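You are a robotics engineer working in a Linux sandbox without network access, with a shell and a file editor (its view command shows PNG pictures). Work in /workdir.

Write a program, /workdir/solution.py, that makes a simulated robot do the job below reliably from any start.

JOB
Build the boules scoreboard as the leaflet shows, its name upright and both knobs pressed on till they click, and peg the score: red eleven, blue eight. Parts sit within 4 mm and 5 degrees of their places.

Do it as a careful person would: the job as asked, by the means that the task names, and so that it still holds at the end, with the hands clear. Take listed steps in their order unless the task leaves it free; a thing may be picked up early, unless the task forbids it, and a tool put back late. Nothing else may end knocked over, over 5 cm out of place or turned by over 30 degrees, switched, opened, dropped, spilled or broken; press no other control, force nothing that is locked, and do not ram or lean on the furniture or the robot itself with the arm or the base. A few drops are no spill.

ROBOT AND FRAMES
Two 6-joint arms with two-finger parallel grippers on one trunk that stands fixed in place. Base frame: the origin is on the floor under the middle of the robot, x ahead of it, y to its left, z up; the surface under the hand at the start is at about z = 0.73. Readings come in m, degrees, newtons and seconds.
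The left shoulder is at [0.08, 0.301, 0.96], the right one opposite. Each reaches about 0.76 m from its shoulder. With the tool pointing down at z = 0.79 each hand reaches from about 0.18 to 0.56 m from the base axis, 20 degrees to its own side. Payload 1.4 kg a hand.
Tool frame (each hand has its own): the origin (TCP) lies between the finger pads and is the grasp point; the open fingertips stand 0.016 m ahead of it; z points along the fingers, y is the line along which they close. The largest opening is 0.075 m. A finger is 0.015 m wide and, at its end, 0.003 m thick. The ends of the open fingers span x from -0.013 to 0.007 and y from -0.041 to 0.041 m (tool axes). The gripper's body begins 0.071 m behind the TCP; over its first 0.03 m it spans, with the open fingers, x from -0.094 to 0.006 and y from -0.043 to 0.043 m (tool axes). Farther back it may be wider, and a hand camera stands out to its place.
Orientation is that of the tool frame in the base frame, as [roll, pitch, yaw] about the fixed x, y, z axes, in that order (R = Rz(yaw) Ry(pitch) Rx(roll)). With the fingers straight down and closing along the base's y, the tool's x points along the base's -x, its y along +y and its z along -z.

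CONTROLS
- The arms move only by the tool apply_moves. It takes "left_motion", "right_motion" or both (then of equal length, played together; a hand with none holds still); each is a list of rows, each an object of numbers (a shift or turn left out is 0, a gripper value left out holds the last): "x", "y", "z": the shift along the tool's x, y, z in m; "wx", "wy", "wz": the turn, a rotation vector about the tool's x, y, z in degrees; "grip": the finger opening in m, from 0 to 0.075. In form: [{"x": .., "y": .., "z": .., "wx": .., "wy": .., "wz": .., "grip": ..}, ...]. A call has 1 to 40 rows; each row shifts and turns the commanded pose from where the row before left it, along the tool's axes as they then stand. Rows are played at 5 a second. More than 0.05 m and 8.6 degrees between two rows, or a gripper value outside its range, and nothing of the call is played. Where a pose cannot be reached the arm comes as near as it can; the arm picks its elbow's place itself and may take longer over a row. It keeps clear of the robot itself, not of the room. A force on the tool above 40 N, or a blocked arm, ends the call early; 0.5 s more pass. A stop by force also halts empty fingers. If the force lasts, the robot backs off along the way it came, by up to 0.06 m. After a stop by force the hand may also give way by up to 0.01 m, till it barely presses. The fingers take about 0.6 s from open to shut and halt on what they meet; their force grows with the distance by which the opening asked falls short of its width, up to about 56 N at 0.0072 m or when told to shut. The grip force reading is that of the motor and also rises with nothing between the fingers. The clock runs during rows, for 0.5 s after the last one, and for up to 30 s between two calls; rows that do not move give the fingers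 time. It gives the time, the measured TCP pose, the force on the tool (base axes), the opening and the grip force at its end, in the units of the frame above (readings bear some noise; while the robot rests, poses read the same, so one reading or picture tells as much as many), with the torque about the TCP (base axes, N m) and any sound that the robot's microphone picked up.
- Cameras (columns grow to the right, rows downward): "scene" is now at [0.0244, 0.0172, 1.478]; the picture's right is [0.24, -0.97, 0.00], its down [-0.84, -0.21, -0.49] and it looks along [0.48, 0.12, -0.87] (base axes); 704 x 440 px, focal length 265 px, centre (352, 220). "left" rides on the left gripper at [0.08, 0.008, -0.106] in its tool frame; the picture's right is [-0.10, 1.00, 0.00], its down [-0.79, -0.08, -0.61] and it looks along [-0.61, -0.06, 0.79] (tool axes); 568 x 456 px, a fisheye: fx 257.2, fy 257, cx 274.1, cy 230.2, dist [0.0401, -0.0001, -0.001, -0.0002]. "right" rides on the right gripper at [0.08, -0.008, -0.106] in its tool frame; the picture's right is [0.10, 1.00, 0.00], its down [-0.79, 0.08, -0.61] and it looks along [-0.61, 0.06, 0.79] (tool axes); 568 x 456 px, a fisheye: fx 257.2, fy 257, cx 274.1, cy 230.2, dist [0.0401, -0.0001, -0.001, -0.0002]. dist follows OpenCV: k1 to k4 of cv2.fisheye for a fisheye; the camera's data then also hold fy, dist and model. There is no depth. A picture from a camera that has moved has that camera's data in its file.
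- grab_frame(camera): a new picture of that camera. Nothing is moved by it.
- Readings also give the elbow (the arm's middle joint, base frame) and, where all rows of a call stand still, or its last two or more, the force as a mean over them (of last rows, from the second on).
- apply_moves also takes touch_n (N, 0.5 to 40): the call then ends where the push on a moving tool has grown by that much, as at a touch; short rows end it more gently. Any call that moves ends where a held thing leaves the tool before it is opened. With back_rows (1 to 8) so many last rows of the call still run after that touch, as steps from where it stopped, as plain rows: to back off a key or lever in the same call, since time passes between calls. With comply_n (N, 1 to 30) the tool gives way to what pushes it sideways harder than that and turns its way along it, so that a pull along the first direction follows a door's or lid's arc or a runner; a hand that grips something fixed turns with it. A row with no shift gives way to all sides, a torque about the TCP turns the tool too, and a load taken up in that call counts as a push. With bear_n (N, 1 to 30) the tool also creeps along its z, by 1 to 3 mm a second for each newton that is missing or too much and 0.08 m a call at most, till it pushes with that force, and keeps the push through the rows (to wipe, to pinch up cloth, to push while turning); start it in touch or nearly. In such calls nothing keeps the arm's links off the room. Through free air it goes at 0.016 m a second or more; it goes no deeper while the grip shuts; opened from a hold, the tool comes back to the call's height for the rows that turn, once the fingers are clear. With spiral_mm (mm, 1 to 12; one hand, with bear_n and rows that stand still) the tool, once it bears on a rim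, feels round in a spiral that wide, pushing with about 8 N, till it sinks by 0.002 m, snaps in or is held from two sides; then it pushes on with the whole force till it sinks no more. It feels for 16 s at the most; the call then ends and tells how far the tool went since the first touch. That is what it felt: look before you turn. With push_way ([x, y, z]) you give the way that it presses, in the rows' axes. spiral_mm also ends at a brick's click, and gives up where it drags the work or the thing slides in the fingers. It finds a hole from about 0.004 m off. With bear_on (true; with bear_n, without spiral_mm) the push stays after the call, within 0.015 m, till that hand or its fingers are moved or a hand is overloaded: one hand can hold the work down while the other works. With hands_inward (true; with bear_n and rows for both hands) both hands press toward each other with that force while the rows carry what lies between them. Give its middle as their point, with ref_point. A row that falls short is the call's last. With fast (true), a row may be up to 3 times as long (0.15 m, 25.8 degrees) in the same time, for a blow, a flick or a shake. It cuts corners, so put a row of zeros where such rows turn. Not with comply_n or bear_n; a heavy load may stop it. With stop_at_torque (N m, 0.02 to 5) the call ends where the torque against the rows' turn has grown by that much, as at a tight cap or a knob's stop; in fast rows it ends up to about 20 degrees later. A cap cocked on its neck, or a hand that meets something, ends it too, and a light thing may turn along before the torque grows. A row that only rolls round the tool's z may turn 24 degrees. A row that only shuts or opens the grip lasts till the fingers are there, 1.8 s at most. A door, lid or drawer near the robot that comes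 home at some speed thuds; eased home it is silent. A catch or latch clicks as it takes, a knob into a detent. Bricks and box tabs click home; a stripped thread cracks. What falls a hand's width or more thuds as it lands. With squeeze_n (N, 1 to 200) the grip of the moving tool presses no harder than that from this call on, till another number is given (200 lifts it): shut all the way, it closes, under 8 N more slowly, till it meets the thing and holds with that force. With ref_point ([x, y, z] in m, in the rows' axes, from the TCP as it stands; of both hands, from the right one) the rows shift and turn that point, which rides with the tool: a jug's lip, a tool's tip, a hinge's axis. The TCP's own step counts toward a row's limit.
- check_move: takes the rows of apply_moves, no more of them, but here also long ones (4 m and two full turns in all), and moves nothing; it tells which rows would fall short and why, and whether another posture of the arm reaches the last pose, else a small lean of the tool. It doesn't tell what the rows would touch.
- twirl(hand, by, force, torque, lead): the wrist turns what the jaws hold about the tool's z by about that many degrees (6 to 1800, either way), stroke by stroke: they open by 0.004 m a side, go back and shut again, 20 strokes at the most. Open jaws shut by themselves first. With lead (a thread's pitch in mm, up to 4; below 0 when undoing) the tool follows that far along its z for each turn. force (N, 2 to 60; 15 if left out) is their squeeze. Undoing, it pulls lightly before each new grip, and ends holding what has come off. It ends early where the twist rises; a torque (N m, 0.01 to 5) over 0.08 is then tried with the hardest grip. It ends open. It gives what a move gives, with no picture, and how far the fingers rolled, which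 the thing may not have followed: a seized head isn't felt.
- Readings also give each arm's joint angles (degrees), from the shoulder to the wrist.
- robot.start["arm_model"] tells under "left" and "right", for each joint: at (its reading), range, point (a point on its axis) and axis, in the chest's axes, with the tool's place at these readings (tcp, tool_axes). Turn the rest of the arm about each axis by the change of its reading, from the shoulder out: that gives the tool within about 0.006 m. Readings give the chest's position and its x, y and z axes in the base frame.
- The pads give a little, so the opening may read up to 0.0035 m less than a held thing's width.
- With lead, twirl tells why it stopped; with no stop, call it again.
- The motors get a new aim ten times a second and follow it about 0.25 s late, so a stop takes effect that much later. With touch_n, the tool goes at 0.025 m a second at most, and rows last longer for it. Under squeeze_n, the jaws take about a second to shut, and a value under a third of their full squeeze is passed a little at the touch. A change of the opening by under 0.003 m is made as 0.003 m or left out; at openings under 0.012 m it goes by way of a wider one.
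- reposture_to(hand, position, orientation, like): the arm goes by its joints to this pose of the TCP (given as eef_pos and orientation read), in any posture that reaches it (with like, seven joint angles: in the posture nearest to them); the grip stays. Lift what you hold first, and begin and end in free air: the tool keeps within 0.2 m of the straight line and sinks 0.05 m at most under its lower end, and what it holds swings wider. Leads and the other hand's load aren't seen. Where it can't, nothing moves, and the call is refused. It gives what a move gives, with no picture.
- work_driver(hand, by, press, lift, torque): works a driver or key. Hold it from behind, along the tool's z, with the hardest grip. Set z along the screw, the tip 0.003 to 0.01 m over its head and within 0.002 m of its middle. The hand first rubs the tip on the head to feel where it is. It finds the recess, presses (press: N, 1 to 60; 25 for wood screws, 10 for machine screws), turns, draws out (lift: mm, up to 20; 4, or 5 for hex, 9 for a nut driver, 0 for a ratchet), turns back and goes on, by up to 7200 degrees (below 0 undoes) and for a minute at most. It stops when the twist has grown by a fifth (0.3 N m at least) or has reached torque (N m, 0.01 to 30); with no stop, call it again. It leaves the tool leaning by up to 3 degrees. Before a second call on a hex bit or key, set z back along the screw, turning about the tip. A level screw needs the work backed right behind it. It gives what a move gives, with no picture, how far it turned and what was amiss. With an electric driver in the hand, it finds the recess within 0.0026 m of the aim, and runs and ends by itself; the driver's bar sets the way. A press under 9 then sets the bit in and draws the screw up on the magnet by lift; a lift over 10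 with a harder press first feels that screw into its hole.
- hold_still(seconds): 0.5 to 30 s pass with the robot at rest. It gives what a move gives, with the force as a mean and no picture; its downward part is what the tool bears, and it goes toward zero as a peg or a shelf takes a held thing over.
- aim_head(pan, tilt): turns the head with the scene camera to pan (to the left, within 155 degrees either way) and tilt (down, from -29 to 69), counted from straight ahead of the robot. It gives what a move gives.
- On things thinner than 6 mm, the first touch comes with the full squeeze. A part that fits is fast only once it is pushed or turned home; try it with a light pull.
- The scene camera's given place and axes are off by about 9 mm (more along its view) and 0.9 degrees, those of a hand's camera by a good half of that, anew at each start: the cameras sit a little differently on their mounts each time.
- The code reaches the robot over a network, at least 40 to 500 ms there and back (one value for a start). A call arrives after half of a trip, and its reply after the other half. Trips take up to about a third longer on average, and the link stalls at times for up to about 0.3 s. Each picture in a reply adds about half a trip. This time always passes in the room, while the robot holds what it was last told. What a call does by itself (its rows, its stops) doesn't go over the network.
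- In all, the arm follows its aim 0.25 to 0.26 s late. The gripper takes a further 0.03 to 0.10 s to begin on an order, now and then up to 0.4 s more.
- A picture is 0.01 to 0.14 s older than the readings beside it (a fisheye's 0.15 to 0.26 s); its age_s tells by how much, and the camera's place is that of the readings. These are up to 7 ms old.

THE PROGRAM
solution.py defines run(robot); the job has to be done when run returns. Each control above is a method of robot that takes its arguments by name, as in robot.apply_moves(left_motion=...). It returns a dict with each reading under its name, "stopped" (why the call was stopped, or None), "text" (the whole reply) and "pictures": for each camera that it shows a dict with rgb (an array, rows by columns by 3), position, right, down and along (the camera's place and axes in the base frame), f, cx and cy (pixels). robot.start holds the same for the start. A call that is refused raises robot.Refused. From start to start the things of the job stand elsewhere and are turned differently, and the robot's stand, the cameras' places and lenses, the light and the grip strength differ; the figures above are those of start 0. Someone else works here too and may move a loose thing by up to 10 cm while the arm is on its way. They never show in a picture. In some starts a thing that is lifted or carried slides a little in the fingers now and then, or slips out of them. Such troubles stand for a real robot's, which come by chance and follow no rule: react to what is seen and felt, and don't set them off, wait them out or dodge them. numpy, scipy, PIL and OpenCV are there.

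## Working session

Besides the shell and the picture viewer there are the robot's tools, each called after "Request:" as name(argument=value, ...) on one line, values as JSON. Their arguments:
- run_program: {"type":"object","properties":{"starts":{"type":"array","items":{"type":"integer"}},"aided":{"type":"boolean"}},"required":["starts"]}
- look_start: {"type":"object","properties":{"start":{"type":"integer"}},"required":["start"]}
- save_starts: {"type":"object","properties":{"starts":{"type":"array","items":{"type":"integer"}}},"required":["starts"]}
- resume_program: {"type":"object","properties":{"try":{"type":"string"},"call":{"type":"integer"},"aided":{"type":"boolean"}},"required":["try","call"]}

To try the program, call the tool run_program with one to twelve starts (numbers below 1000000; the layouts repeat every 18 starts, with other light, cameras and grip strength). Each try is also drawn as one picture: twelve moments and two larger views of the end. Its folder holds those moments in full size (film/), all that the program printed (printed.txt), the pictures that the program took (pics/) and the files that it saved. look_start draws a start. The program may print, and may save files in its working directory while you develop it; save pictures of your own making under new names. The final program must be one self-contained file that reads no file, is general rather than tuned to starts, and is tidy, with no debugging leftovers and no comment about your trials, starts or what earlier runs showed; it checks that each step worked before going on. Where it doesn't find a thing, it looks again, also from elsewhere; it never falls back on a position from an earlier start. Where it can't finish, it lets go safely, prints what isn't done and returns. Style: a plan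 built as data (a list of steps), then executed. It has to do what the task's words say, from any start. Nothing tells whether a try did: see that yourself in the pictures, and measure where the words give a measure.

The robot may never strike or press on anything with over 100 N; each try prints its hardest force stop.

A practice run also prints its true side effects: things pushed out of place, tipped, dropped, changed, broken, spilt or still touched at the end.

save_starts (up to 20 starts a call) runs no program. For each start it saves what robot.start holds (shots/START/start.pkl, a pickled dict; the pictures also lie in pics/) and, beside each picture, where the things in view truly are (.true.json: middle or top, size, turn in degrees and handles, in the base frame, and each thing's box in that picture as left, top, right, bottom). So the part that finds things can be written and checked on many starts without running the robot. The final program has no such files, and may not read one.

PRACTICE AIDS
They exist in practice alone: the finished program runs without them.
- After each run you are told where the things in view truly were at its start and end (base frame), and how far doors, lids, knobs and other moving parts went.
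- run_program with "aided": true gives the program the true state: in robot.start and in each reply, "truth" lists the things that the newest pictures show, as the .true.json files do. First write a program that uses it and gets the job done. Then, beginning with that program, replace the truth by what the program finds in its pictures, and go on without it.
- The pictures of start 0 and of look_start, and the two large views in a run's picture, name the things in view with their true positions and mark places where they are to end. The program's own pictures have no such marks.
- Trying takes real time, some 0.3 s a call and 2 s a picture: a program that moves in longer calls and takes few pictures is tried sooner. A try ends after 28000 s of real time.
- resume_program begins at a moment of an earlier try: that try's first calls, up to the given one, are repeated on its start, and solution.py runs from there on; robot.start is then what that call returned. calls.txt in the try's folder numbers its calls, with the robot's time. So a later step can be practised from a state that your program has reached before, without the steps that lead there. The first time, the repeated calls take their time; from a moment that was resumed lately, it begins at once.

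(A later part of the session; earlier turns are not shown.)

Request:
run_program(starts=[1,3,4,5,6,7,8,9], aided=true)

```text
start 1: the program ran to its end; ended at 37 s after 25 calls; force stops 0; side effects: none; picture: runs/006_start1/film.png
truly, at the start (base frame, m): scoreboard foot middle [0.491, 0.198, 0.745], turned 176.0 degrees; red score post middle [0.492, 0.458, 0.739], turned -90.0 degrees; score peg middle [0.33, -0.094, 0.737], turned -55.0 degrees; blue score post middle [0.426, 0.358, 0.739], turned -97.0 degrees; score peg middle [0.403, -0.03, 0.737], turned -103.0 degrees; slate middle [0.489, 0.002, 0.816], turned -71.0 degrees; chalk stick middle [0.517, -0.08, 0.766], turned -71.0 degrees; jack ball middle [0.534, -0.131, 0.767], turned -71.0 degrees; name bar middle [0.316, 0.121, 0.742], turned 101.0 degrees; ball knob middle [0.446, 0.099, 0.747], turned 117.0 degrees; ball knob middle [0.463, -0.2, 0.747], turned 147.0 degrees; slate holder middle [0.506, -0.05, 0.743], turned -71.0 degrees
truly, at the end (base frame, m): scoreboard foot middle [0.491, 0.198, 0.745], turned 176.0 degrees; red score post middle [0.492, 0.458, 0.739], turned -90.0 degrees; score peg middle [0.33, -0.094, 0.737], turned -55.0 degrees; blue score post middle [0.426, 0.358, 0.739], turned -97.0 degrees; score peg middle [0.403, -0.03, 0.737], turned -103.0 degrees; slate middle [0.489, 0.002, 0.816], turned -71.0 degrees; chalk stick middle [0.517, -0.08, 0.766], turned -71.0 degrees; jack ball middle [0.534, -0.131, 0.767], turned -71.0 degrees; name bar middle [0.316, 0.121, 0.742], turned 101.0 degrees; ball knob middle [0.446, 0.099, 0.747], turned 117.0 degrees; ball knob middle [0.463, -0.2, 0.747], turned 147.0 degrees; slate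 holder middle [0.506, -0.05, 0.743], turned -71.0 degrees

start 3: the program ran to its end; ended at 35 s after 25 calls; force stops 0; side effects: none; picture: runs/006_start3/film.png
truly, at the start (base frame, m): scoreboard foot middle [0.574, 0.059, 0.745], turned 41.0 degrees; red score post middle [0.461, 0.385, 0.739], turned -86.0 degrees; score peg middle [0.516, -0.09, 0.737], turned -116.0 degrees; blue score post middle [0.523, 0.3, 0.739], turned -92.0 degrees; score peg middle [0.372, -0.087, 0.737], turned -54.0 degrees; slate middle [0.644, -0.141, 0.816], turned -60.0 degrees; chalk stick middle [0.687, -0.217, 0.766], turned -60.0 degrees; jack ball middle [0.713, -0.264, 0.767], turned -60.0 degrees; name bar middle [0.386, 0.153, 0.742], turned -113.0 degrees; ball knob middle [0.521, -0.309, 0.747], turned 171.0 degrees; ball knob middle [0.509, -0.202, 0.747], turned 39.0 degrees
truly, at the end (base frame, m): scoreboard foot middle [0.574, 0.059, 0.745], turned 41.0 degrees; red score post middle [0.461, 0.385, 0.739], turned -86.0 degrees; score peg middle [0.516, -0.09, 0.737], turned -116.0 degrees; blue score post middle [0.523, 0.3, 0.739], turned -92.0 degrees; score peg middle [0.372, -0.087, 0.737], turned -54.0 degrees; slate middle [0.644, -0.141, 0.816], turned -60.0 degrees; chalk stick middle [0.687, -0.217, 0.766], turned -60.0 degrees; jack ball middle [0.713, -0.264, 0.767], turned -60.0 degrees; name bar middle [0.386, 0.153, 0.742], turned -113.0 degrees; ball knob middle [0.521, -0.309, 0.747], turned 171.0 degrees; ball knob middle [0.509, -0.202, 0.747], turned 39.0 degrees; slate holder middle [0.671, -0.189, 0.743], turned -60.0 degrees; scoreboard leaflet middle [0.818, 0.166, 0.863], turned -93.0 degrees

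start 4: the program ran to its end; ended at 42 s after 25 calls; force stops 0; side effects: none; picture: runs/006_start4/film.png
truly, at the start (base frame, m): scoreboard foot middle [0.422, 0.125, 0.745], turned -103.0 degrees; red score post middle [0.483, 0.415, 0.739], turned -116.0 degrees; score peg middle [0.354, -0.039, 0.737], turned -106.0 degrees; blue score post middle [0.438, 0.293, 0.739], turned -86.0 degrees; score peg middle [0.242, -0.122, 0.737], turned -69.0 degrees; slate middle [0.495, -0.077, 0.816], turned -87.0 degrees; chalk stick middle [0.5, -0.164, 0.766], turned -87.0 degrees; jack ball middle [0.503, -0.217, 0.767], turned -87.0 degrees; name bar middle [0.242, 0.002, 0.742], turned 49.0 degrees; ball knob middle [0.365, -0.235, 0.747], turned 69.0 degrees; ball knob middle [0.206, -0.192, 0.747], turned 73.0 degrees; slate holder middle [0.498, -0.132, 0.743], turned -87.0 degrees
truly, at the end (base frame, m): scoreboard foot middle [0.422, 0.125, 0.745], turned -103.0 degrees; red score post middle [0.483, 0.415, 0.739], turned -116.0 degrees; score peg middle [0.354, -0.039, 0.737], turned -106.0 degrees; blue score post middle [0.438, 0.293, 0.739], turned -86.0 degrees; score peg middle [0.242, -0.122, 0.737], turned -69.0 degrees; slate middle [0.495, -0.077, 0.816], turned -87.0 degrees; chalk stick middle [0.5, -0.164, 0.766], turned -87.0 degrees; jack ball middle [0.503, -0.217, 0.767], turned -87.0 degrees; name bar middle [0.242, 0.002, 0.742], turned 49.0 degrees; ball knob middle [0.365, -0.235, 0.747], turned 69.0 degrees; ball knob middle [0.206, -0.192, 0.747], turned 73.0 degrees; slate holder middle [0.498, -0.132, 0.743], turned -87.0 degrees

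start 5: the program ran to its end; ended at 38 s after 25 calls; force stops 0; side effects: none; picture: runs/006_start5/film.png
truly, at the start (base frame, m): scoreboard foot middle [0.416, 0.458, 0.745], turned -42.0 degrees; red score post middle [0.125, 0.656, 0.739], turned -71.0 degrees; score peg middle [0.41, 0.17, 0.737], turned -16.0 degrees; blue score post middle [0.201, 0.553, 0.739], turned -54.0 degrees; score peg middle [0.418, 0.098, 0.737], turned -10.0 degrees; slate middle [0.559, 0.304, 0.816], turned -45.0 degrees; chalk stick middle [0.62, 0.242, 0.766], turned -45.0 degrees; jack ball middle [0.658, 0.204, 0.767], turned -45.0 degrees; name bar middle [0.348, 0.295, 0.742], turned -66.0 degrees; ball knob middle [0.456, 0.226, 0.747], turned 141.0 degrees; ball knob middle [0.656, 0.482, 0.747], turned -155.0 degrees; slate holder middle [0.598, 0.265, 0.743], turned -45.0 degrees
truly, at the end (base frame, m): scoreboard foot middle [0.416, 0.458, 0.745], turned -42.0 degrees; red score post middle [0.125, 0.656, 0.739], turned -71.0 degrees; score peg middle [0.41, 0.17, 0.737], turned -16.0 degrees; blue score post middle [0.201, 0.553, 0.739], turned -54.0 degrees; score peg middle [0.418, 0.098, 0.737], turned -10.0 degrees; slate middle [0.559, 0.304, 0.816], turned -45.0 degrees; chalk stick middle [0.62, 0.242, 0.766], turned -45.0 degrees; jack ball middle [0.658, 0.204, 0.767], turned -45.0 degrees; name bar middle [0.348, 0.295, 0.742], turned -66.0 degrees; ball knob middle [0.456, 0.226, 0.747], turned 141.0 degrees; ball knob middle [0.656, 0.482, 0.747], turned -155.0 degrees; slate holder middle [0.598, 0.265, 0.743], turned -45.0 degrees; scoreboard leaflet middle [0.458, 0.701, 0.863], turned -46.0 degrees

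start 6: the program ran to its end; ended at 44 s after 25 calls; force stops 0; side effects: none; picture: runs/006_start6/film.png
truly, at the start (base frame, m): scoreboard foot middle [0.419, 0.119, 0.745], turned 139.0 degrees; red score post middle [0.336, 0.374, 0.739], turned -98.0 degrees; score peg middle [0.25, -0.105, 0.737], turned -76.0 degrees; blue score post middle [0.379, 0.285, 0.739], turned -90.0 degrees; score peg middle [0.211, -0.156, 0.737], turned -127.0 degrees; slate middle [0.516, -0.145, 0.816], turned -107.0 degrees; chalk stick middle [0.49, -0.228, 0.766], turned -107.0 degrees; jack ball middle [0.474, -0.279, 0.767], turned -107.0 degrees; name bar middle [0.347, -0.158, 0.742], turned -65.0 degrees; ball knob middle [0.509, -0.352, 0.747], turned -132.0 degrees; ball knob middle [0.198, 0.162, 0.747], turned 0.0 degrees; scoreboard leaflet middle [0.672, 0.183, 0.863], turned -91.0 degrees; slate holder middle [0.5, -0.197, 0.743], turned -107.0 degrees
truly, at the end (base frame, m): scoreboard foot middle [0.419, 0.119, 0.745], turned 139.0 degrees; red score post middle [0.336, 0.374, 0.739], turned -98.0 degrees; score peg middle [0.25, -0.105, 0.737], turned -76.0 degrees; blue score post middle [0.379, 0.285, 0.739], turned -90.0 degrees; score peg middle [0.211, -0.156, 0.737], turned -127.0 degrees; slate middle [0.516, -0.145, 0.816], turned -107.0 degrees; chalk stick middle [0.49, -0.228, 0.766], turned -107.0 degrees; jack ball middle [0.474, -0.279, 0.767], turned -107.0 degrees; name bar middle [0.347, -0.158, 0.742], turned -65.0 degrees; ball knob middle [0.509, -0.352, 0.747], turned -132.0 degrees; ball knob middle [0.198, 0.162, 0.747], turned 0.0 degrees; slate holder middle [0.5, -0.197, 0.743], turned -107.0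 degrees

start 7: the program ran to its end; ended at 36 s after 25 calls; force stops 0; side effects: none; picture: runs/006_start7/film.png
truly, at the start (base frame, m): scoreboard foot middle [0.534, 0.159, 0.745], turned -64.0 degrees; red score post middle [0.455, 0.409, 0.739], turned -88.0 degrees; score peg middle [0.448, -0.032, 0.737], turned -99.0 degrees; blue score post middle [0.535, 0.328, 0.739], turned -86.0 degrees; score peg middle [0.439, -0.075, 0.737], turned -70.0 degrees; slate middle [0.672, -0.098, 0.816], turned -114.0 degrees; chalk stick middle [0.637, -0.177, 0.766], turned -114.0 degrees; jack ball middle [0.615, -0.227, 0.767], turned -114.0 degrees; name bar middle [0.368, 0.112, 0.742], turned -78.0 degrees; ball knob middle [0.432, -0.209, 0.747], turned -107.0 degrees; ball knob middle [0.481, -0.201, 0.747], turned -7.0 degrees; slate holder middle [0.65, -0.148, 0.743], turned -114.0 degrees
truly, at the end (base frame, m): scoreboard foot middle [0.534, 0.159, 0.745], turned -64.0 degrees; red score post middle [0.455, 0.409, 0.739], turned -88.0 degrees; score peg middle [0.448, -0.032, 0.737], turned -99.0 degrees; blue score post middle [0.535, 0.328, 0.739], turned -86.0 degrees; score peg middle [0.439, -0.075, 0.737], turned -70.0 degrees; slate middle [0.672, -0.098, 0.816], turned -114.0 degrees; chalk stick middle [0.637, -0.177, 0.766], turned -114.0 degrees; jack ball middle [0.615, -0.227, 0.767], turned -114.0 degrees; name bar middle [0.368, 0.112, 0.742], turned -78.0 degrees; ball knob middle [0.432, -0.209, 0.747], turned -107.0 degrees; ball knob middle [0.481, -0.201, 0.747], turned -7.0 degrees; slate holder middle [0.65, -0.148, 0.743], turned -114.0 degrees

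start 8: the program ran to its end; ended at 31 s after 25 calls; force stops 0; side effects: none; picture: runs/006_start8/film.png
truly, at the start (base frame, m): scoreboard foot middle [0.442, 0.182, 0.745], turned 75.0 degrees; red score post middle [0.389, 0.49, 0.739], turned -85.0 degrees; score peg middle [0.333, 0.03, 0.737], turned -92.0 degrees; blue score post middle [0.402, 0.397, 0.739], turned -91.0 degrees; score peg middle [0.205, -0.065, 0.737], turned -58.0 degrees; slate middle [0.547, -0.043, 0.816], turned -116.0 degrees; chalk stick middle [0.509, -0.121, 0.766], turned -116.0 degrees; jack ball middle [0.485, -0.17, 0.767], turned -116.0 degrees; name bar middle [0.272, 0.131, 0.742], turned -90.0 degrees; ball knob middle [0.214, 0.191, 0.747], turned 154.0 degrees; ball knob middle [0.372, -0.199, 0.747], turned 115.0 degrees; scoreboard leaflet middle [0.645, 0.26, 0.863], turned -92.0 degrees; slate holder middle [0.523, -0.093, 0.743], turned -116.0 degrees
truly, at the end (base frame, m): scoreboard foot middle [0.442, 0.182, 0.745], turned 75.0 degrees; red score post middle [0.389, 0.49, 0.739], turned -85.0 degrees; score peg middle [0.333, 0.03, 0.737], turned -92.0 degrees; blue score post middle [0.402, 0.397, 0.739], turned -91.0 degrees; score peg middle [0.205, -0.065, 0.737], turned -58.0 degrees; slate middle [0.547, -0.043, 0.816], turned -116.0 degrees; chalk stick middle [0.509, -0.121, 0.766], turned -116.0 degrees; jack ball middle [0.485, -0.17, 0.767], turned -116.0 degrees; name bar middle [0.272, 0.131, 0.742], turned -90.0 degrees; ball knob middle [0.214, 0.191, 0.747], turned 154.0 degrees; ball knob middle [0.372, -0.199, 0.747], turned 115.0 degrees; slate holder middle [0.523, -0.093, 0.743], turned -116.0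 degrees

start 9: the program ran to its end; ended at 41 s after 25 calls; force stops 0; side effects: none; picture: runs/006_start9/film.png
truly, at the start (base frame, m): scoreboard foot middle [0.382, 0.001, 0.745], turned -91.0 degrees; red score post middle [0.387, 0.334, 0.739], turned -95.0 degrees; score peg middle [0.261, -0.171, 0.737], turned -89.0 degrees; blue score post middle [0.334, 0.249, 0.739], turned -86.0 degrees; score peg middle [0.255, -0.212, 0.737], turned -88.0 degrees; slate middle [0.547, -0.216, 0.816], turned -119.0 degrees; chalk stick middle [0.505, -0.292, 0.766], turned -119.0 degrees; jack ball middle [0.479, -0.339, 0.767], turned -119.0 degrees; name bar middle [0.43, 0.18, 0.742], turned 174.0 degrees; ball knob middle [0.239, -0.119, 0.747], turned -152.0 degrees; ball knob middle [0.32, -0.188, 0.747], turned 132.0 degrees; slate holder middle [0.52, -0.264, 0.743], turned -119.0 degrees; scoreboard leaflet middle [0.667, 0.203, 0.863], turned -88.0 degrees
truly, at the end (base frame, m): scoreboard foot middle [0.382, 0.001, 0.745], turned -91.0 degrees; red score post middle [0.387, 0.334, 0.739], turned -95.0 degrees; score peg middle [0.261, -0.171, 0.737], turned -89.0 degrees; blue score post middle [0.334, 0.249, 0.739], turned -86.0 degrees; score peg middle [0.255, -0.212, 0.737], turned -88.0 degrees; slate middle [0.547, -0.216, 0.816], turned -119.0 degrees; chalk stick middle [0.505, -0.292, 0.766], turned -119.0 degrees; jack ball middle [0.479, -0.339, 0.767], turned -119.0 degrees; name bar middle [0.43, 0.18, 0.742], turned 174.0 degrees; ball knob middle [0.239, -0.119, 0.747], turned -152.0 degrees; ball knob middle [0.32, -0.188, 0.747], turned 132.0 degrees; slate holder middle [0.52, -0.264, 0.743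], turned -119.0 degrees
```

Request:
run_program(starts=[10,11,12,13,14,15,16,17], aided=true)

```text
start 10: the program ran to its end; ended at 40 s after 25 calls; force stops 0; side effects: none; picture: runs/007_start10/film.png
truly, at the start (base frame, m): scoreboard foot middle [0.481, 0.152, 0.745], turned 64.0 degrees; red score post middle [0.424, 0.455, 0.739], turned -61.0 degrees; score peg middle [0.3, -0.103, 0.737], turned -94.0 degrees; blue score post middle [0.434, 0.333, 0.739], turned -89.0 degrees; score peg middle [0.368, -0.106, 0.737], turned -98.0 degrees; slate middle [0.564, -0.1, 0.816], turned -74.0 degrees; chalk stick middle [0.588, -0.183, 0.766], turned -74.0 degrees; jack ball middle [0.603, -0.235, 0.767], turned -74.0 degrees; name bar middle [0.317, 0.185, 0.742], turned -93.0 degrees; ball knob middle [0.436, -0.157, 0.747], turned 161.0 degrees; ball knob middle [0.376, -0.273, 0.747], turned -60.0 degrees
truly, at the end (base frame, m): scoreboard foot middle [0.481, 0.152, 0.745], turned 64.0 degrees; red score post middle [0.424, 0.455, 0.739], turned -61.0 degrees; score peg middle [0.3, -0.103, 0.737], turned -94.0 degrees; blue score post middle [0.434, 0.333, 0.739], turned -89.0 degrees; score peg middle [0.368, -0.106, 0.737], turned -98.0 degrees; slate middle [0.564, -0.1, 0.816], turned -74.0 degrees; chalk stick middle [0.588, -0.183, 0.766], turned -74.0 degrees; jack ball middle [0.603, -0.235, 0.767], turned -74.0 degrees; name bar middle [0.317, 0.185, 0.742], turned -93.0 degrees; ball knob middle [0.436, -0.157, 0.747], turned 161.0 degrees; ball knob middle [0.376, -0.273, 0.747], turned -60.0 degrees; slate holder middle [0.579, -0.153, 0.743], turned -74.0 degrees; scoreboard leaflet middle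 [0.711, 0.217, 0.863], turned -86.0 degrees

start 11: the program ran to its end; ended at 38 s after 25 calls; force stops 0; side effects: none; picture: runs/007_start11/film.png
truly, at the start (base frame, m): scoreboard foot middle [0.537, 0.209, 0.745], turned -111.0 degrees; red score post middle [0.44, 0.488, 0.739], turned -99.0 degrees; score peg middle [0.357, 0.066, 0.737], turned -121.0 degrees; blue score post middle [0.444, 0.389, 0.739], turned -84.0 degrees; score peg middle [0.387, -0.111, 0.737], turned -61.0 degrees; slate middle [0.557, -0.043, 0.816], turned -101.0 degrees; chalk stick middle [0.539, -0.128, 0.766], turned -101.0 degrees; jack ball middle [0.528, -0.181, 0.767], turned -101.0 degrees; name bar middle [0.408, 0.067, 0.742], turned 91.0 degrees; ball knob middle [0.691, 0.012, 0.747], turned -165.0 degrees; ball knob middle [0.386, 0.216, 0.747], turned 154.0 degrees; slate holder middle [0.546, -0.097, 0.743], turned -101.0 degrees
truly, at the end (base frame, m): scoreboard foot middle [0.537, 0.209, 0.745], turned -111.0 degrees; red score post middle [0.44, 0.488, 0.739], turned -99.0 degrees; score peg middle [0.357, 0.066, 0.737], turned -121.0 degrees; blue score post middle [0.444, 0.389, 0.739], turned -84.0 degrees; score peg middle [0.387, -0.111, 0.737], turned -61.0 degrees; slate middle [0.557, -0.043, 0.816], turned -101.0 degrees; chalk stick middle [0.539, -0.128, 0.766], turned -101.0 degrees; jack ball middle [0.528, -0.181, 0.767], turned -101.0 degrees; name bar middle [0.408, 0.067, 0.742], turned 91.0 degrees; ball knob middle [0.691, 0.012, 0.747], turned -165.0 degrees; ball knob middle [0.386, 0.216, 0.747], turned 154.0 degrees; slate holder middle [0.546, -0.097, 0.743], turned -101.0 degrees

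start 12: the program ran to its end; ended at 38 s after 25 calls; force stops 0; side effects: none; picture: runs/007_start12/film.png
truly, at the start (base frame, m): scoreboard foot middle [0.426, 0.209, 0.745], turned -70.0 degrees; red score post middle [0.367, 0.489, 0.739], turned -79.0 degrees; score peg middle [0.268, 0.044, 0.737], turned -104.0 degrees; blue score post middle [0.4, 0.384, 0.739], turned -91.0 degrees; score peg middle [0.336, -0.093, 0.737], turned -64.0 degrees; slate middle [0.52, -0.077, 0.816], turned -83.0 degrees; chalk stick middle [0.53, -0.163, 0.766], turned -83.0 degrees; jack ball middle [0.537, -0.217, 0.767], turned -83.0 degrees; name bar middle [0.264, 0.173, 0.742], turned 89.0 degrees; ball knob middle [0.393, -0.029, 0.747], turned 151.0 degrees; ball knob middle [0.399, -0.126, 0.747], turned 101.0 degrees; slate holder middle [0.526, -0.131, 0.743], turned -83.0 degrees
truly, at the end (base frame, m): scoreboard foot middle [0.426, 0.209, 0.745], turned -70.0 degrees; red score post middle [0.367, 0.489, 0.739], turned -79.0 degrees; score peg middle [0.268, 0.044, 0.737], turned -104.0 degrees; blue score post middle [0.4, 0.384, 0.739], turned -91.0 degrees; score peg middle [0.336, -0.093, 0.737], turned -64.0 degrees; slate middle [0.52, -0.077, 0.816], turned -83.0 degrees; chalk stick middle [0.53, -0.163, 0.766], turned -83.0 degrees; jack ball middle [0.537, -0.217, 0.767], turned -83.0 degrees; name bar middle [0.264, 0.173, 0.742], turned 89.0 degrees; ball knob middle [0.393, -0.029, 0.747], turned 151.0 degrees; ball knob middle [0.399, -0.126, 0.747], turned 101.0 degrees; slate holder middle [0.526, -0.131, 0.743], turned -83.0 degrees

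start 13: the program ran to its end; ended at 45 s after 25 calls; force stops 0; side effects: none; picture: runs/007_start13/film.png
truly, at the start (base frame, m): scoreboard foot middle [0.563, 0.117, 0.745], turned -98.0 degrees; red score post middle [0.464, 0.451, 0.739], turned -71.0 degrees; score peg middle [0.426, -0.028, 0.737], turned -122.0 degrees; blue score post middle [0.539, 0.301, 0.739], turned -86.0 degrees; score peg middle [0.373, -0.056, 0.737], turned -108.0 degrees; slate middle [0.509, -0.095, 0.816], turned -74.0 degrees; chalk stick middle [0.532, -0.178, 0.766], turned -74.0 degrees; jack ball middle [0.547, -0.23, 0.767], turned -74.0 degrees; name bar middle [0.444, 0.116, 0.742], turned -97.0 degrees; ball knob middle [0.388, -0.218, 0.747], turned 127.0 degrees; ball knob middle [0.379, 0.048, 0.747], turned 87.0 degrees
truly, at the end (base frame, m): scoreboard foot middle [0.563, 0.117, 0.745], turned -98.0 degrees; red score post middle [0.464, 0.451, 0.739], turned -71.0 degrees; score peg middle [0.426, -0.028, 0.737], turned -122.0 degrees; blue score post middle [0.539, 0.301, 0.739], turned -86.0 degrees; score peg middle [0.373, -0.056, 0.737], turned -108.0 degrees; slate middle [0.509, -0.095, 0.816], turned -74.0 degrees; chalk stick middle [0.532, -0.178, 0.766], turned -74.0 degrees; jack ball middle [0.547, -0.23, 0.767], turned -74.0 degrees; name bar middle [0.444, 0.116, 0.742], turned -97.0 degrees; ball knob middle [0.388, -0.218, 0.747], turned 127.0 degrees; ball knob middle [0.379, 0.048, 0.747], turned 87.0 degrees; slate holder middle [0.524, -0.148, 0.743], turned -74.0 degrees

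start 14: the program ran to its end; ended at 35 s after 25 calls; force stops 0; side effects: none; picture: runs/007_start14/film.png
truly, at the start (base frame, m): scoreboard foot middle [0.609, 0.259, 0.745], turned -72.0 degrees; red score post middle [0.491, 0.568, 0.739], turned -74.0 degrees; score peg middle [0.405, 0.008, 0.737], turned -118.0 degrees; blue score post middle [0.481, 0.448, 0.739], turned -86.0 degrees; score peg middle [0.386, -0.075, 0.737], turned -70.0 degrees; slate middle [0.497, 0.005, 0.816], turned -87.0 degrees; chalk stick middle [0.501, -0.082, 0.766], turned -87.0 degrees; jack ball middle [0.504, -0.135, 0.767], turned -87.0 degrees; name bar middle [0.414, 0.167, 0.742], turned -94.0 degrees; ball knob middle [0.36, 0.22, 0.747], turned 156.0 degrees; ball knob middle [0.489, 0.261, 0.747], turned -169.0 degrees; slate holder middle [0.5, -0.05, 0.743], turned -87.0 degrees
truly, at the end (base frame, m): scoreboard foot middle [0.609, 0.259, 0.745], turned -72.0 degrees; red score post middle [0.491, 0.568, 0.739], turned -74.0 degrees; score peg middle [0.405, 0.008, 0.737], turned -118.0 degrees; blue score post middle [0.481, 0.448, 0.739], turned -86.0 degrees; score peg middle [0.386, -0.075, 0.737], turned -70.0 degrees; slate middle [0.497, 0.005, 0.816], turned -87.0 degrees; chalk stick middle [0.501, -0.082, 0.766], turned -87.0 degrees; jack ball middle [0.504, -0.135, 0.767], turned -87.0 degrees; name bar middle [0.414, 0.167, 0.742], turned -94.0 degrees; ball knob middle [0.36, 0.22, 0.747], turned 156.0 degrees; ball knob middle [0.489, 0.261, 0.747], turned -169.0 degrees; slate holder middle [0.5, -0.05, 0.743], turned -87.0 degrees

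start 15: the program ran to its end; ended at 36 s after 25 calls; force stops 0; side effects: none; picture: runs/007_start15/film.png
truly, at the start (base frame, m): scoreboard foot middle [0.453, 0.135, 0.745], turned -95.0 degrees; red score post middle [0.439, 0.42, 0.739], turned -64.0 degrees; score peg middle [0.354, -0.128, 0.737], turned -80.0 degrees; blue score post middle [0.391, 0.292, 0.739], turned -90.0 degrees; score peg middle [0.255, -0.092, 0.737], turned -61.0 degrees; slate middle [0.493, -0.148, 0.816], turned -99.0 degrees; chalk stick middle [0.479, -0.234, 0.766], turned -99.0 degrees; jack ball middle [0.471, -0.287, 0.767], turned -99.0 degrees; name bar middle [0.29, 0.079, 0.742], turned 134.0 degrees; ball knob middle [0.474, -0.01, 0.747], turned 4.0 degrees; ball knob middle [0.405, -0.086, 0.747], turned 15.0 degrees; slate holder middle [0.485, -0.202, 0.743], turned -99.0 degrees; scoreboard leaflet middle [0.698, 0.25, 0.863], turned -79.0 degrees
truly, at the end (base frame, m): scoreboard foot middle [0.453, 0.135, 0.745], turned -95.0 degrees; red score post middle [0.439, 0.42, 0.739], turned -64.0 degrees; score peg middle [0.354, -0.128, 0.737], turned -80.0 degrees; blue score post middle [0.391, 0.292, 0.739], turned -90.0 degrees; score peg middle [0.255, -0.092, 0.737], turned -61.0 degrees; slate middle [0.493, -0.148, 0.816], turned -99.0 degrees; chalk stick middle [0.479, -0.234, 0.766], turned -99.0 degrees; jack ball middle [0.471, -0.287, 0.767], turned -99.0 degrees; name bar middle [0.29, 0.079, 0.742], turned 134.0 degrees; ball knob middle [0.474, -0.01, 0.747], turned 4.0 degrees; ball knob middle [0.405, -0.086, 0.747], turned 15.0 degrees; slate holder middle [0.485, -0.202, 0.743], turned -99.0 degrees

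start 16: the program ran to its end; ended at 34 s after 25 calls; force stops 0; side effects: none; picture: runs/007_start16/film.png
truly, at the start (base frame, m): scoreboard foot middle [0.469, 0.066, 0.745], turned 177.0 degrees; red score post middle [0.454, 0.468, 0.739], turned -120.0 degrees; score peg middle [0.351, -0.075, 0.737], turned -127.0 degrees; blue score post middle [0.503, 0.347, 0.739], turned -89.0 degrees; score peg middle [0.265, -0.093, 0.737], turned -103.0 degrees; slate middle [0.554, -0.122, 0.816], turned -104.0 degrees; chalk stick middle [0.532, -0.206, 0.766], turned -104.0 degrees; jack ball middle [0.518, -0.258, 0.767], turned -104.0 degrees; name bar middle [0.405, 0.222, 0.742], turned 41.0 degrees; ball knob middle [0.359, -0.224, 0.747], turned -80.0 degrees; ball knob middle [0.303, 0.114, 0.747], turned -97.0 degrees; slate holder middle [0.54, -0.175, 0.743], turned -104.0 degrees; scoreboard leaflet middle [0.733, 0.154, 0.863], turned -89.0 degrees
truly, at the end (base frame, m): scoreboard foot middle [0.469, 0.066, 0.745], turned 177.0 degrees; red score post middle [0.454, 0.468, 0.739], turned -120.0 degrees; score peg middle [0.351, -0.075, 0.737], turned -127.0 degrees; blue score post middle [0.503, 0.347, 0.739], turned -89.0 degrees; score peg middle [0.265, -0.093, 0.737], turned -103.0 degrees; slate middle [0.554, -0.122, 0.816], turned -104.0 degrees; chalk stick middle [0.532, -0.206, 0.766], turned -104.0 degrees; jack ball middle [0.518, -0.258, 0.767], turned -104.0 degrees; name bar middle [0.405, 0.222, 0.742], turned 41.0 degrees; ball knob middle [0.359, -0.224, 0.747], turned -80.0 degrees; ball knob middle [0.303, 0.114, 0.747], turned -97.0 degrees; slate holder middle [0.54, -0.175, 0.743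], turned -104.0 degrees

start 17: the program ran to its end; ended at 42 s after 25 calls; force stops 0; side effects: none; picture: runs/007_start17/film.png
truly, at the start (base frame, m): scoreboard foot middle [0.494, 0.115, 0.745], turned 101.0 degrees; red score post middle [0.402, 0.391, 0.739], turned -71.0 degrees; score peg middle [0.323, -0.134, 0.737], turned -117.0 degrees; blue score post middle [0.414, 0.286, 0.739], turned -94.0 degrees; score peg middle [0.251, -0.202, 0.737], turned -118.0 degrees; slate middle [0.482, -0.173, 0.816], turned -99.0 degrees; chalk stick middle [0.468, -0.259, 0.766], turned -99.0 degrees; jack ball middle [0.459, -0.313, 0.767], turned -99.0 degrees; name bar middle [0.376, 0.008, 0.742], turned -83.0 degrees; ball knob middle [0.581, -0.154, 0.747], turned -10.0 degrees; ball knob middle [0.253, -0.035, 0.747], turned -105.0 degrees; slate holder middle [0.473, -0.228, 0.743], turned -99.0 degrees; scoreboard leaflet middle [0.691, 0.193, 0.863], turned -92.0 degrees
truly, at the end (base frame, m): scoreboard foot middle [0.494, 0.115, 0.745], turned 101.0 degrees; red score post middle [0.402, 0.391, 0.739], turned -71.0 degrees; score peg middle [0.323, -0.134, 0.737], turned -117.0 degrees; blue score post middle [0.414, 0.286, 0.739], turned -94.0 degrees; score peg middle [0.251, -0.202, 0.737], turned -118.0 degrees; slate middle [0.482, -0.173, 0.816], turned -99.0 degrees; chalk stick middle [0.468, -0.259, 0.766], turned -99.0 degrees; jack ball middle [0.459, -0.313, 0.767], turned -99.0 degrees; name bar middle [0.376, 0.008, 0.742], turned -83.0 degrees; ball knob middle [0.581, -0.154, 0.747], turned -10.0 degrees; ball knob middle [0.253, -0.035, 0.747], turned -105.0 degrees; slate holder middle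 [0.473, -0.228, 0.743], turned -99.0 degrees
```

```bash
ls /workdir/runs
```

```text
002_start1
003_start1
004_start1
005_start0
005_start2
006_start1
006_start3
006_start4
006_start5
006_start6
006_start7
006_start8
006_start9
007_start10
007_start11
007_start12
007_start13
007_start14
007_start15
007_start16
007_start17
```

```bash
cd /workdir; mkdir -p survey; for i in $(seq 0 17); do d=$(ls -d runs/00[567]_start$i); ln -sfn ../$d survey/$i; done; ls survey/0/pics | grep png | tr '\n' ' '; 
cat > dev/lib.py <<'EOF'
import pickle, glob, sys, json, time
import numpy as np, cv2
from PIL import Image, ImageDraw
np.set_printoptions(precision=4,suppress=True,linewidth=200)
def load(path):
    out=[]
    with open(path,'rb') as h:
        while True:
            try: out.append(pickle.load(h))
            except Exception: break
    return out
def survey(i):
    L=load(f'/workdir/survey/{i}/log.pkl'); out=[]; last=L[0][2]; truth={}
    for n,a,r in L:
        if r and 'left_eef_pos' in r: last=r
        if n=='grab_frame': out.append((a['camera'],r['pictures'][a['camera']],last))
        if r and r.get('truth'):
            th=r['truth']['things'] if isinstance(r['truth'],dict) else r['truth']
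            for t in th: truth[(t['name'],tuple(t['centre']))]=t
    return L[0][2],out,list(truth.values())
def hstack(ims,out='a.png',cols=None,labels=None):
    cols=cols or len(ims)
    ims=[Image.fromarray(np.ascontiguousarray(i)) if isinstance(i,np.ndarray) else i for i in ims]
    w=max(i.width for i in ims);h=max(i.height for i in ims)
    W=Image.new('RGB',(w*cols,h*((len(ims)+cols-1)//cols)))
    for k,i in enumerate(ims):
        W.paste(i,(w*(k%cols),h*(k//cols)))
        if labels: ImageDraw.Draw(W).text((w*(k%cols)+2,h*(k//cols)+2),str(labels[k]),fill=(255,0,255))
    W.save('/workdir/pics/'+out)
EOF
cd dev; cat > t.py <<'EOF'
from lib import *
ims=[];lab=[]
for i in range(18):
    s,P,T=survey(i); p=[x for x in P if x[0]=='left'][-1][1]
    ims.append(p['rgb'][::-1,::-1][226:446,90:490]); lab.append((i,[t['yaw'] for t in T if t['name']=='name bar']))
hstack(ims,cols=4,labels=lab)
EOF
python t.py
```

```text
000_left.png 000_right.png 000_scene.png 005_scene.png 008_left.png 009_right.png 013_left.png 014_right.png 017_left.png 022_left.png 029_right.png 
```

View /workdir/pics/a.png

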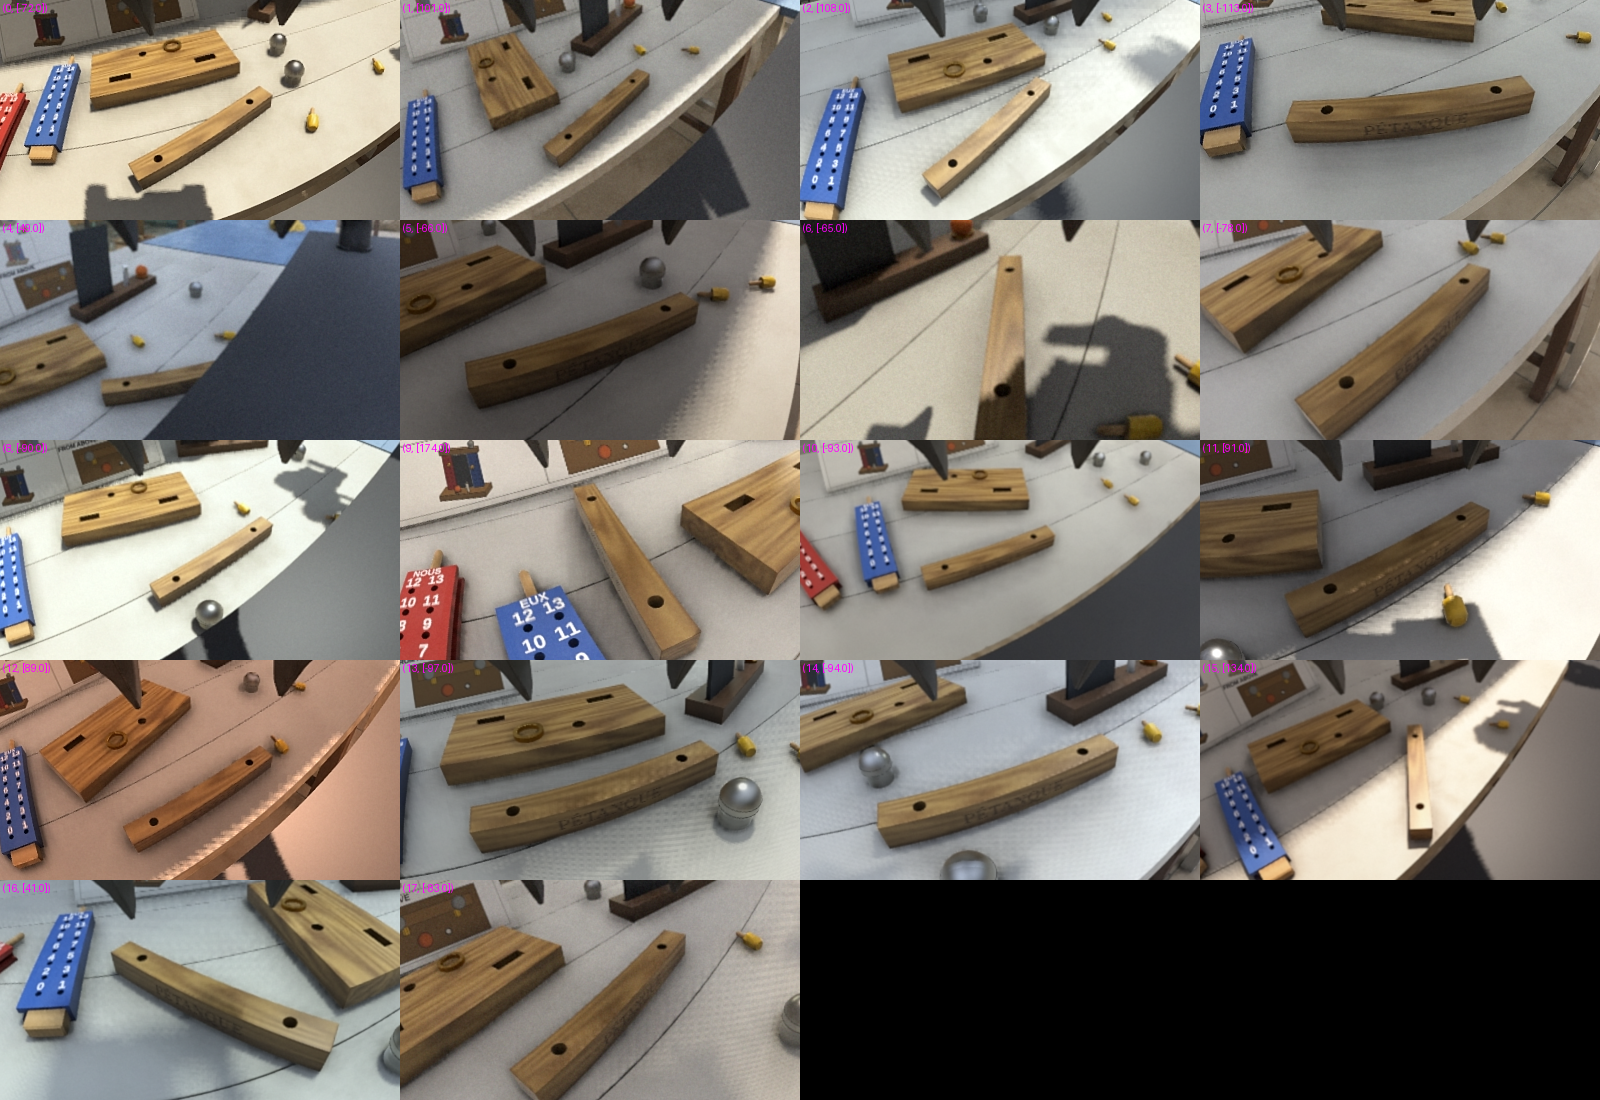

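```bash
cd /workdir/dev; cat > t.py <<'EOF'
from lib import *
ims=[];lab=[]
for i in range(18):
    s,P,T=survey(i); p=P[0][1]
    print(i,[(t['name'][:5],t['tilt']) for t in T if t['name'] in('name bar','ball knob')], s['head pan, tilt'], np.round(p['position'],3), p['f'], [ (t['centre'][:2],t['yaw']) for t in T if 'leaf' in t['name']])
    ims.append(p['rgb'][60:330,130:530]); lab.append(i)
hstack(ims,cols=5,labels=lab)
EOF
python t.py
```

```text
0 [('name ', 0), ('ball ', 0), ('ball ', 0)] [13.7, 60.4] [0.024 0.017 1.478] 264.8 [([0.672, 0.378], -86.0)]
1 [('name ', 0), ('ball ', 0), ('ball ', 0)] [11.0, 60.6] [0.025 0.014 1.478] 304.6 []
2 [('name ', 0), ('ball ', 0), ('ball ', 0)] [14.0, 60.4] [0.024 0.018 1.478] 299.9 [([0.715, 0.088], -94.0)]
3 [('name ', 0), ('ball ', 0), ('ball ', 0)] [-1.7, 55.9] [ 0.034 -0.002  1.481] 305.0 [([0.818, 0.166], -93.0)]
4 [('name ', 0), ('ball ', 0), ('ball ', 0)] [12.4, 65.9] [0.017 0.014 1.471] 274.1 [([0.671, 0.075], -87.0)]
5 [('name ', 0), ('ball ', 0), ('ball ', 0)] [44.0, 58.9] [0.008 0.052 1.48 ] 352.5 [([0.458, 0.701], -46.0)]
6 [('name ', 0), ('ball ', 0), ('ball ', 0)] [-2.5, 67.4] [ 0.016 -0.003  1.47 ] 316.8 [([0.672, 0.183], -91.0)]
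7 [('name ', 0), ('ball ', 0), ('ball ', 0)] [4.9, 57.3] [0.03  0.007 1.482] 291.5 [([0.798, 0.242], -100.0)]
8 [('name ', 0), ('ball ', 0), ('ball ', 0)] [23.4, 63.6] [0.016 0.027 1.474] 315.0 [([0.645, 0.26], -92.0)]
9 [('name ', 0), ('ball ', 0), ('ball ', 0)] [-1.0, 60.5] [ 0.026 -0.001  1.478] 335.4 [([0.667, 0.203], -88.0)]
10 [('name ', 0), ('ball ', 0), ('ball ', 0)] [21.1, 61.3] [0.02  0.026 1.477] 358.2 [([0.711, 0.217], -86.0)]
11 [('name ', 0), ('ball ', 0), ('ball ', 0)] [7.1, 60.3] [0.026 0.009 1.478] 271.9 [([0.778, 0.291], -92.0)]
12 [('name ', 0), ('ball ', 0), ('ball ', 0)] [26.3, 59.6] [0.02  0.033 1.479] 330.2 [([0.685, 0.287], -78.0)]
13 [('name ', 0), ('ball ', 0), ('ball ', 0)] [24.9, 56.6] [0.024 0.033 1.483] 286.3 [([0.811, 0.319], -91.0)]
14 [('name ', 0), ('ball ', 0), ('ball ', 0)] [28.0, 48.9] [0.03  0.041 1.494] 268.1 [([0.823, 0.273], -90.0)]
15 [('name ', 0), ('ball ', 0), ('ball ', 0)] [10.1, 62.8] [0.022 0.012 1.475] 329.0 [([0.698, 0.25], -79.0)]
16 [('name ', 0), ('ball ', 0), ('ball ', 0)] [18.8, 64.7] [0.017 0.021 1.473] 327.0 [([0.733, 0.154], -89.0)]
17 [('name ', 0), ('ball ', 0), ('ball ', 0)] [15.4, 61.6] [0.022 0.019 1.476] 280.4 [([0.691, 0.193], -92.0)]
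```

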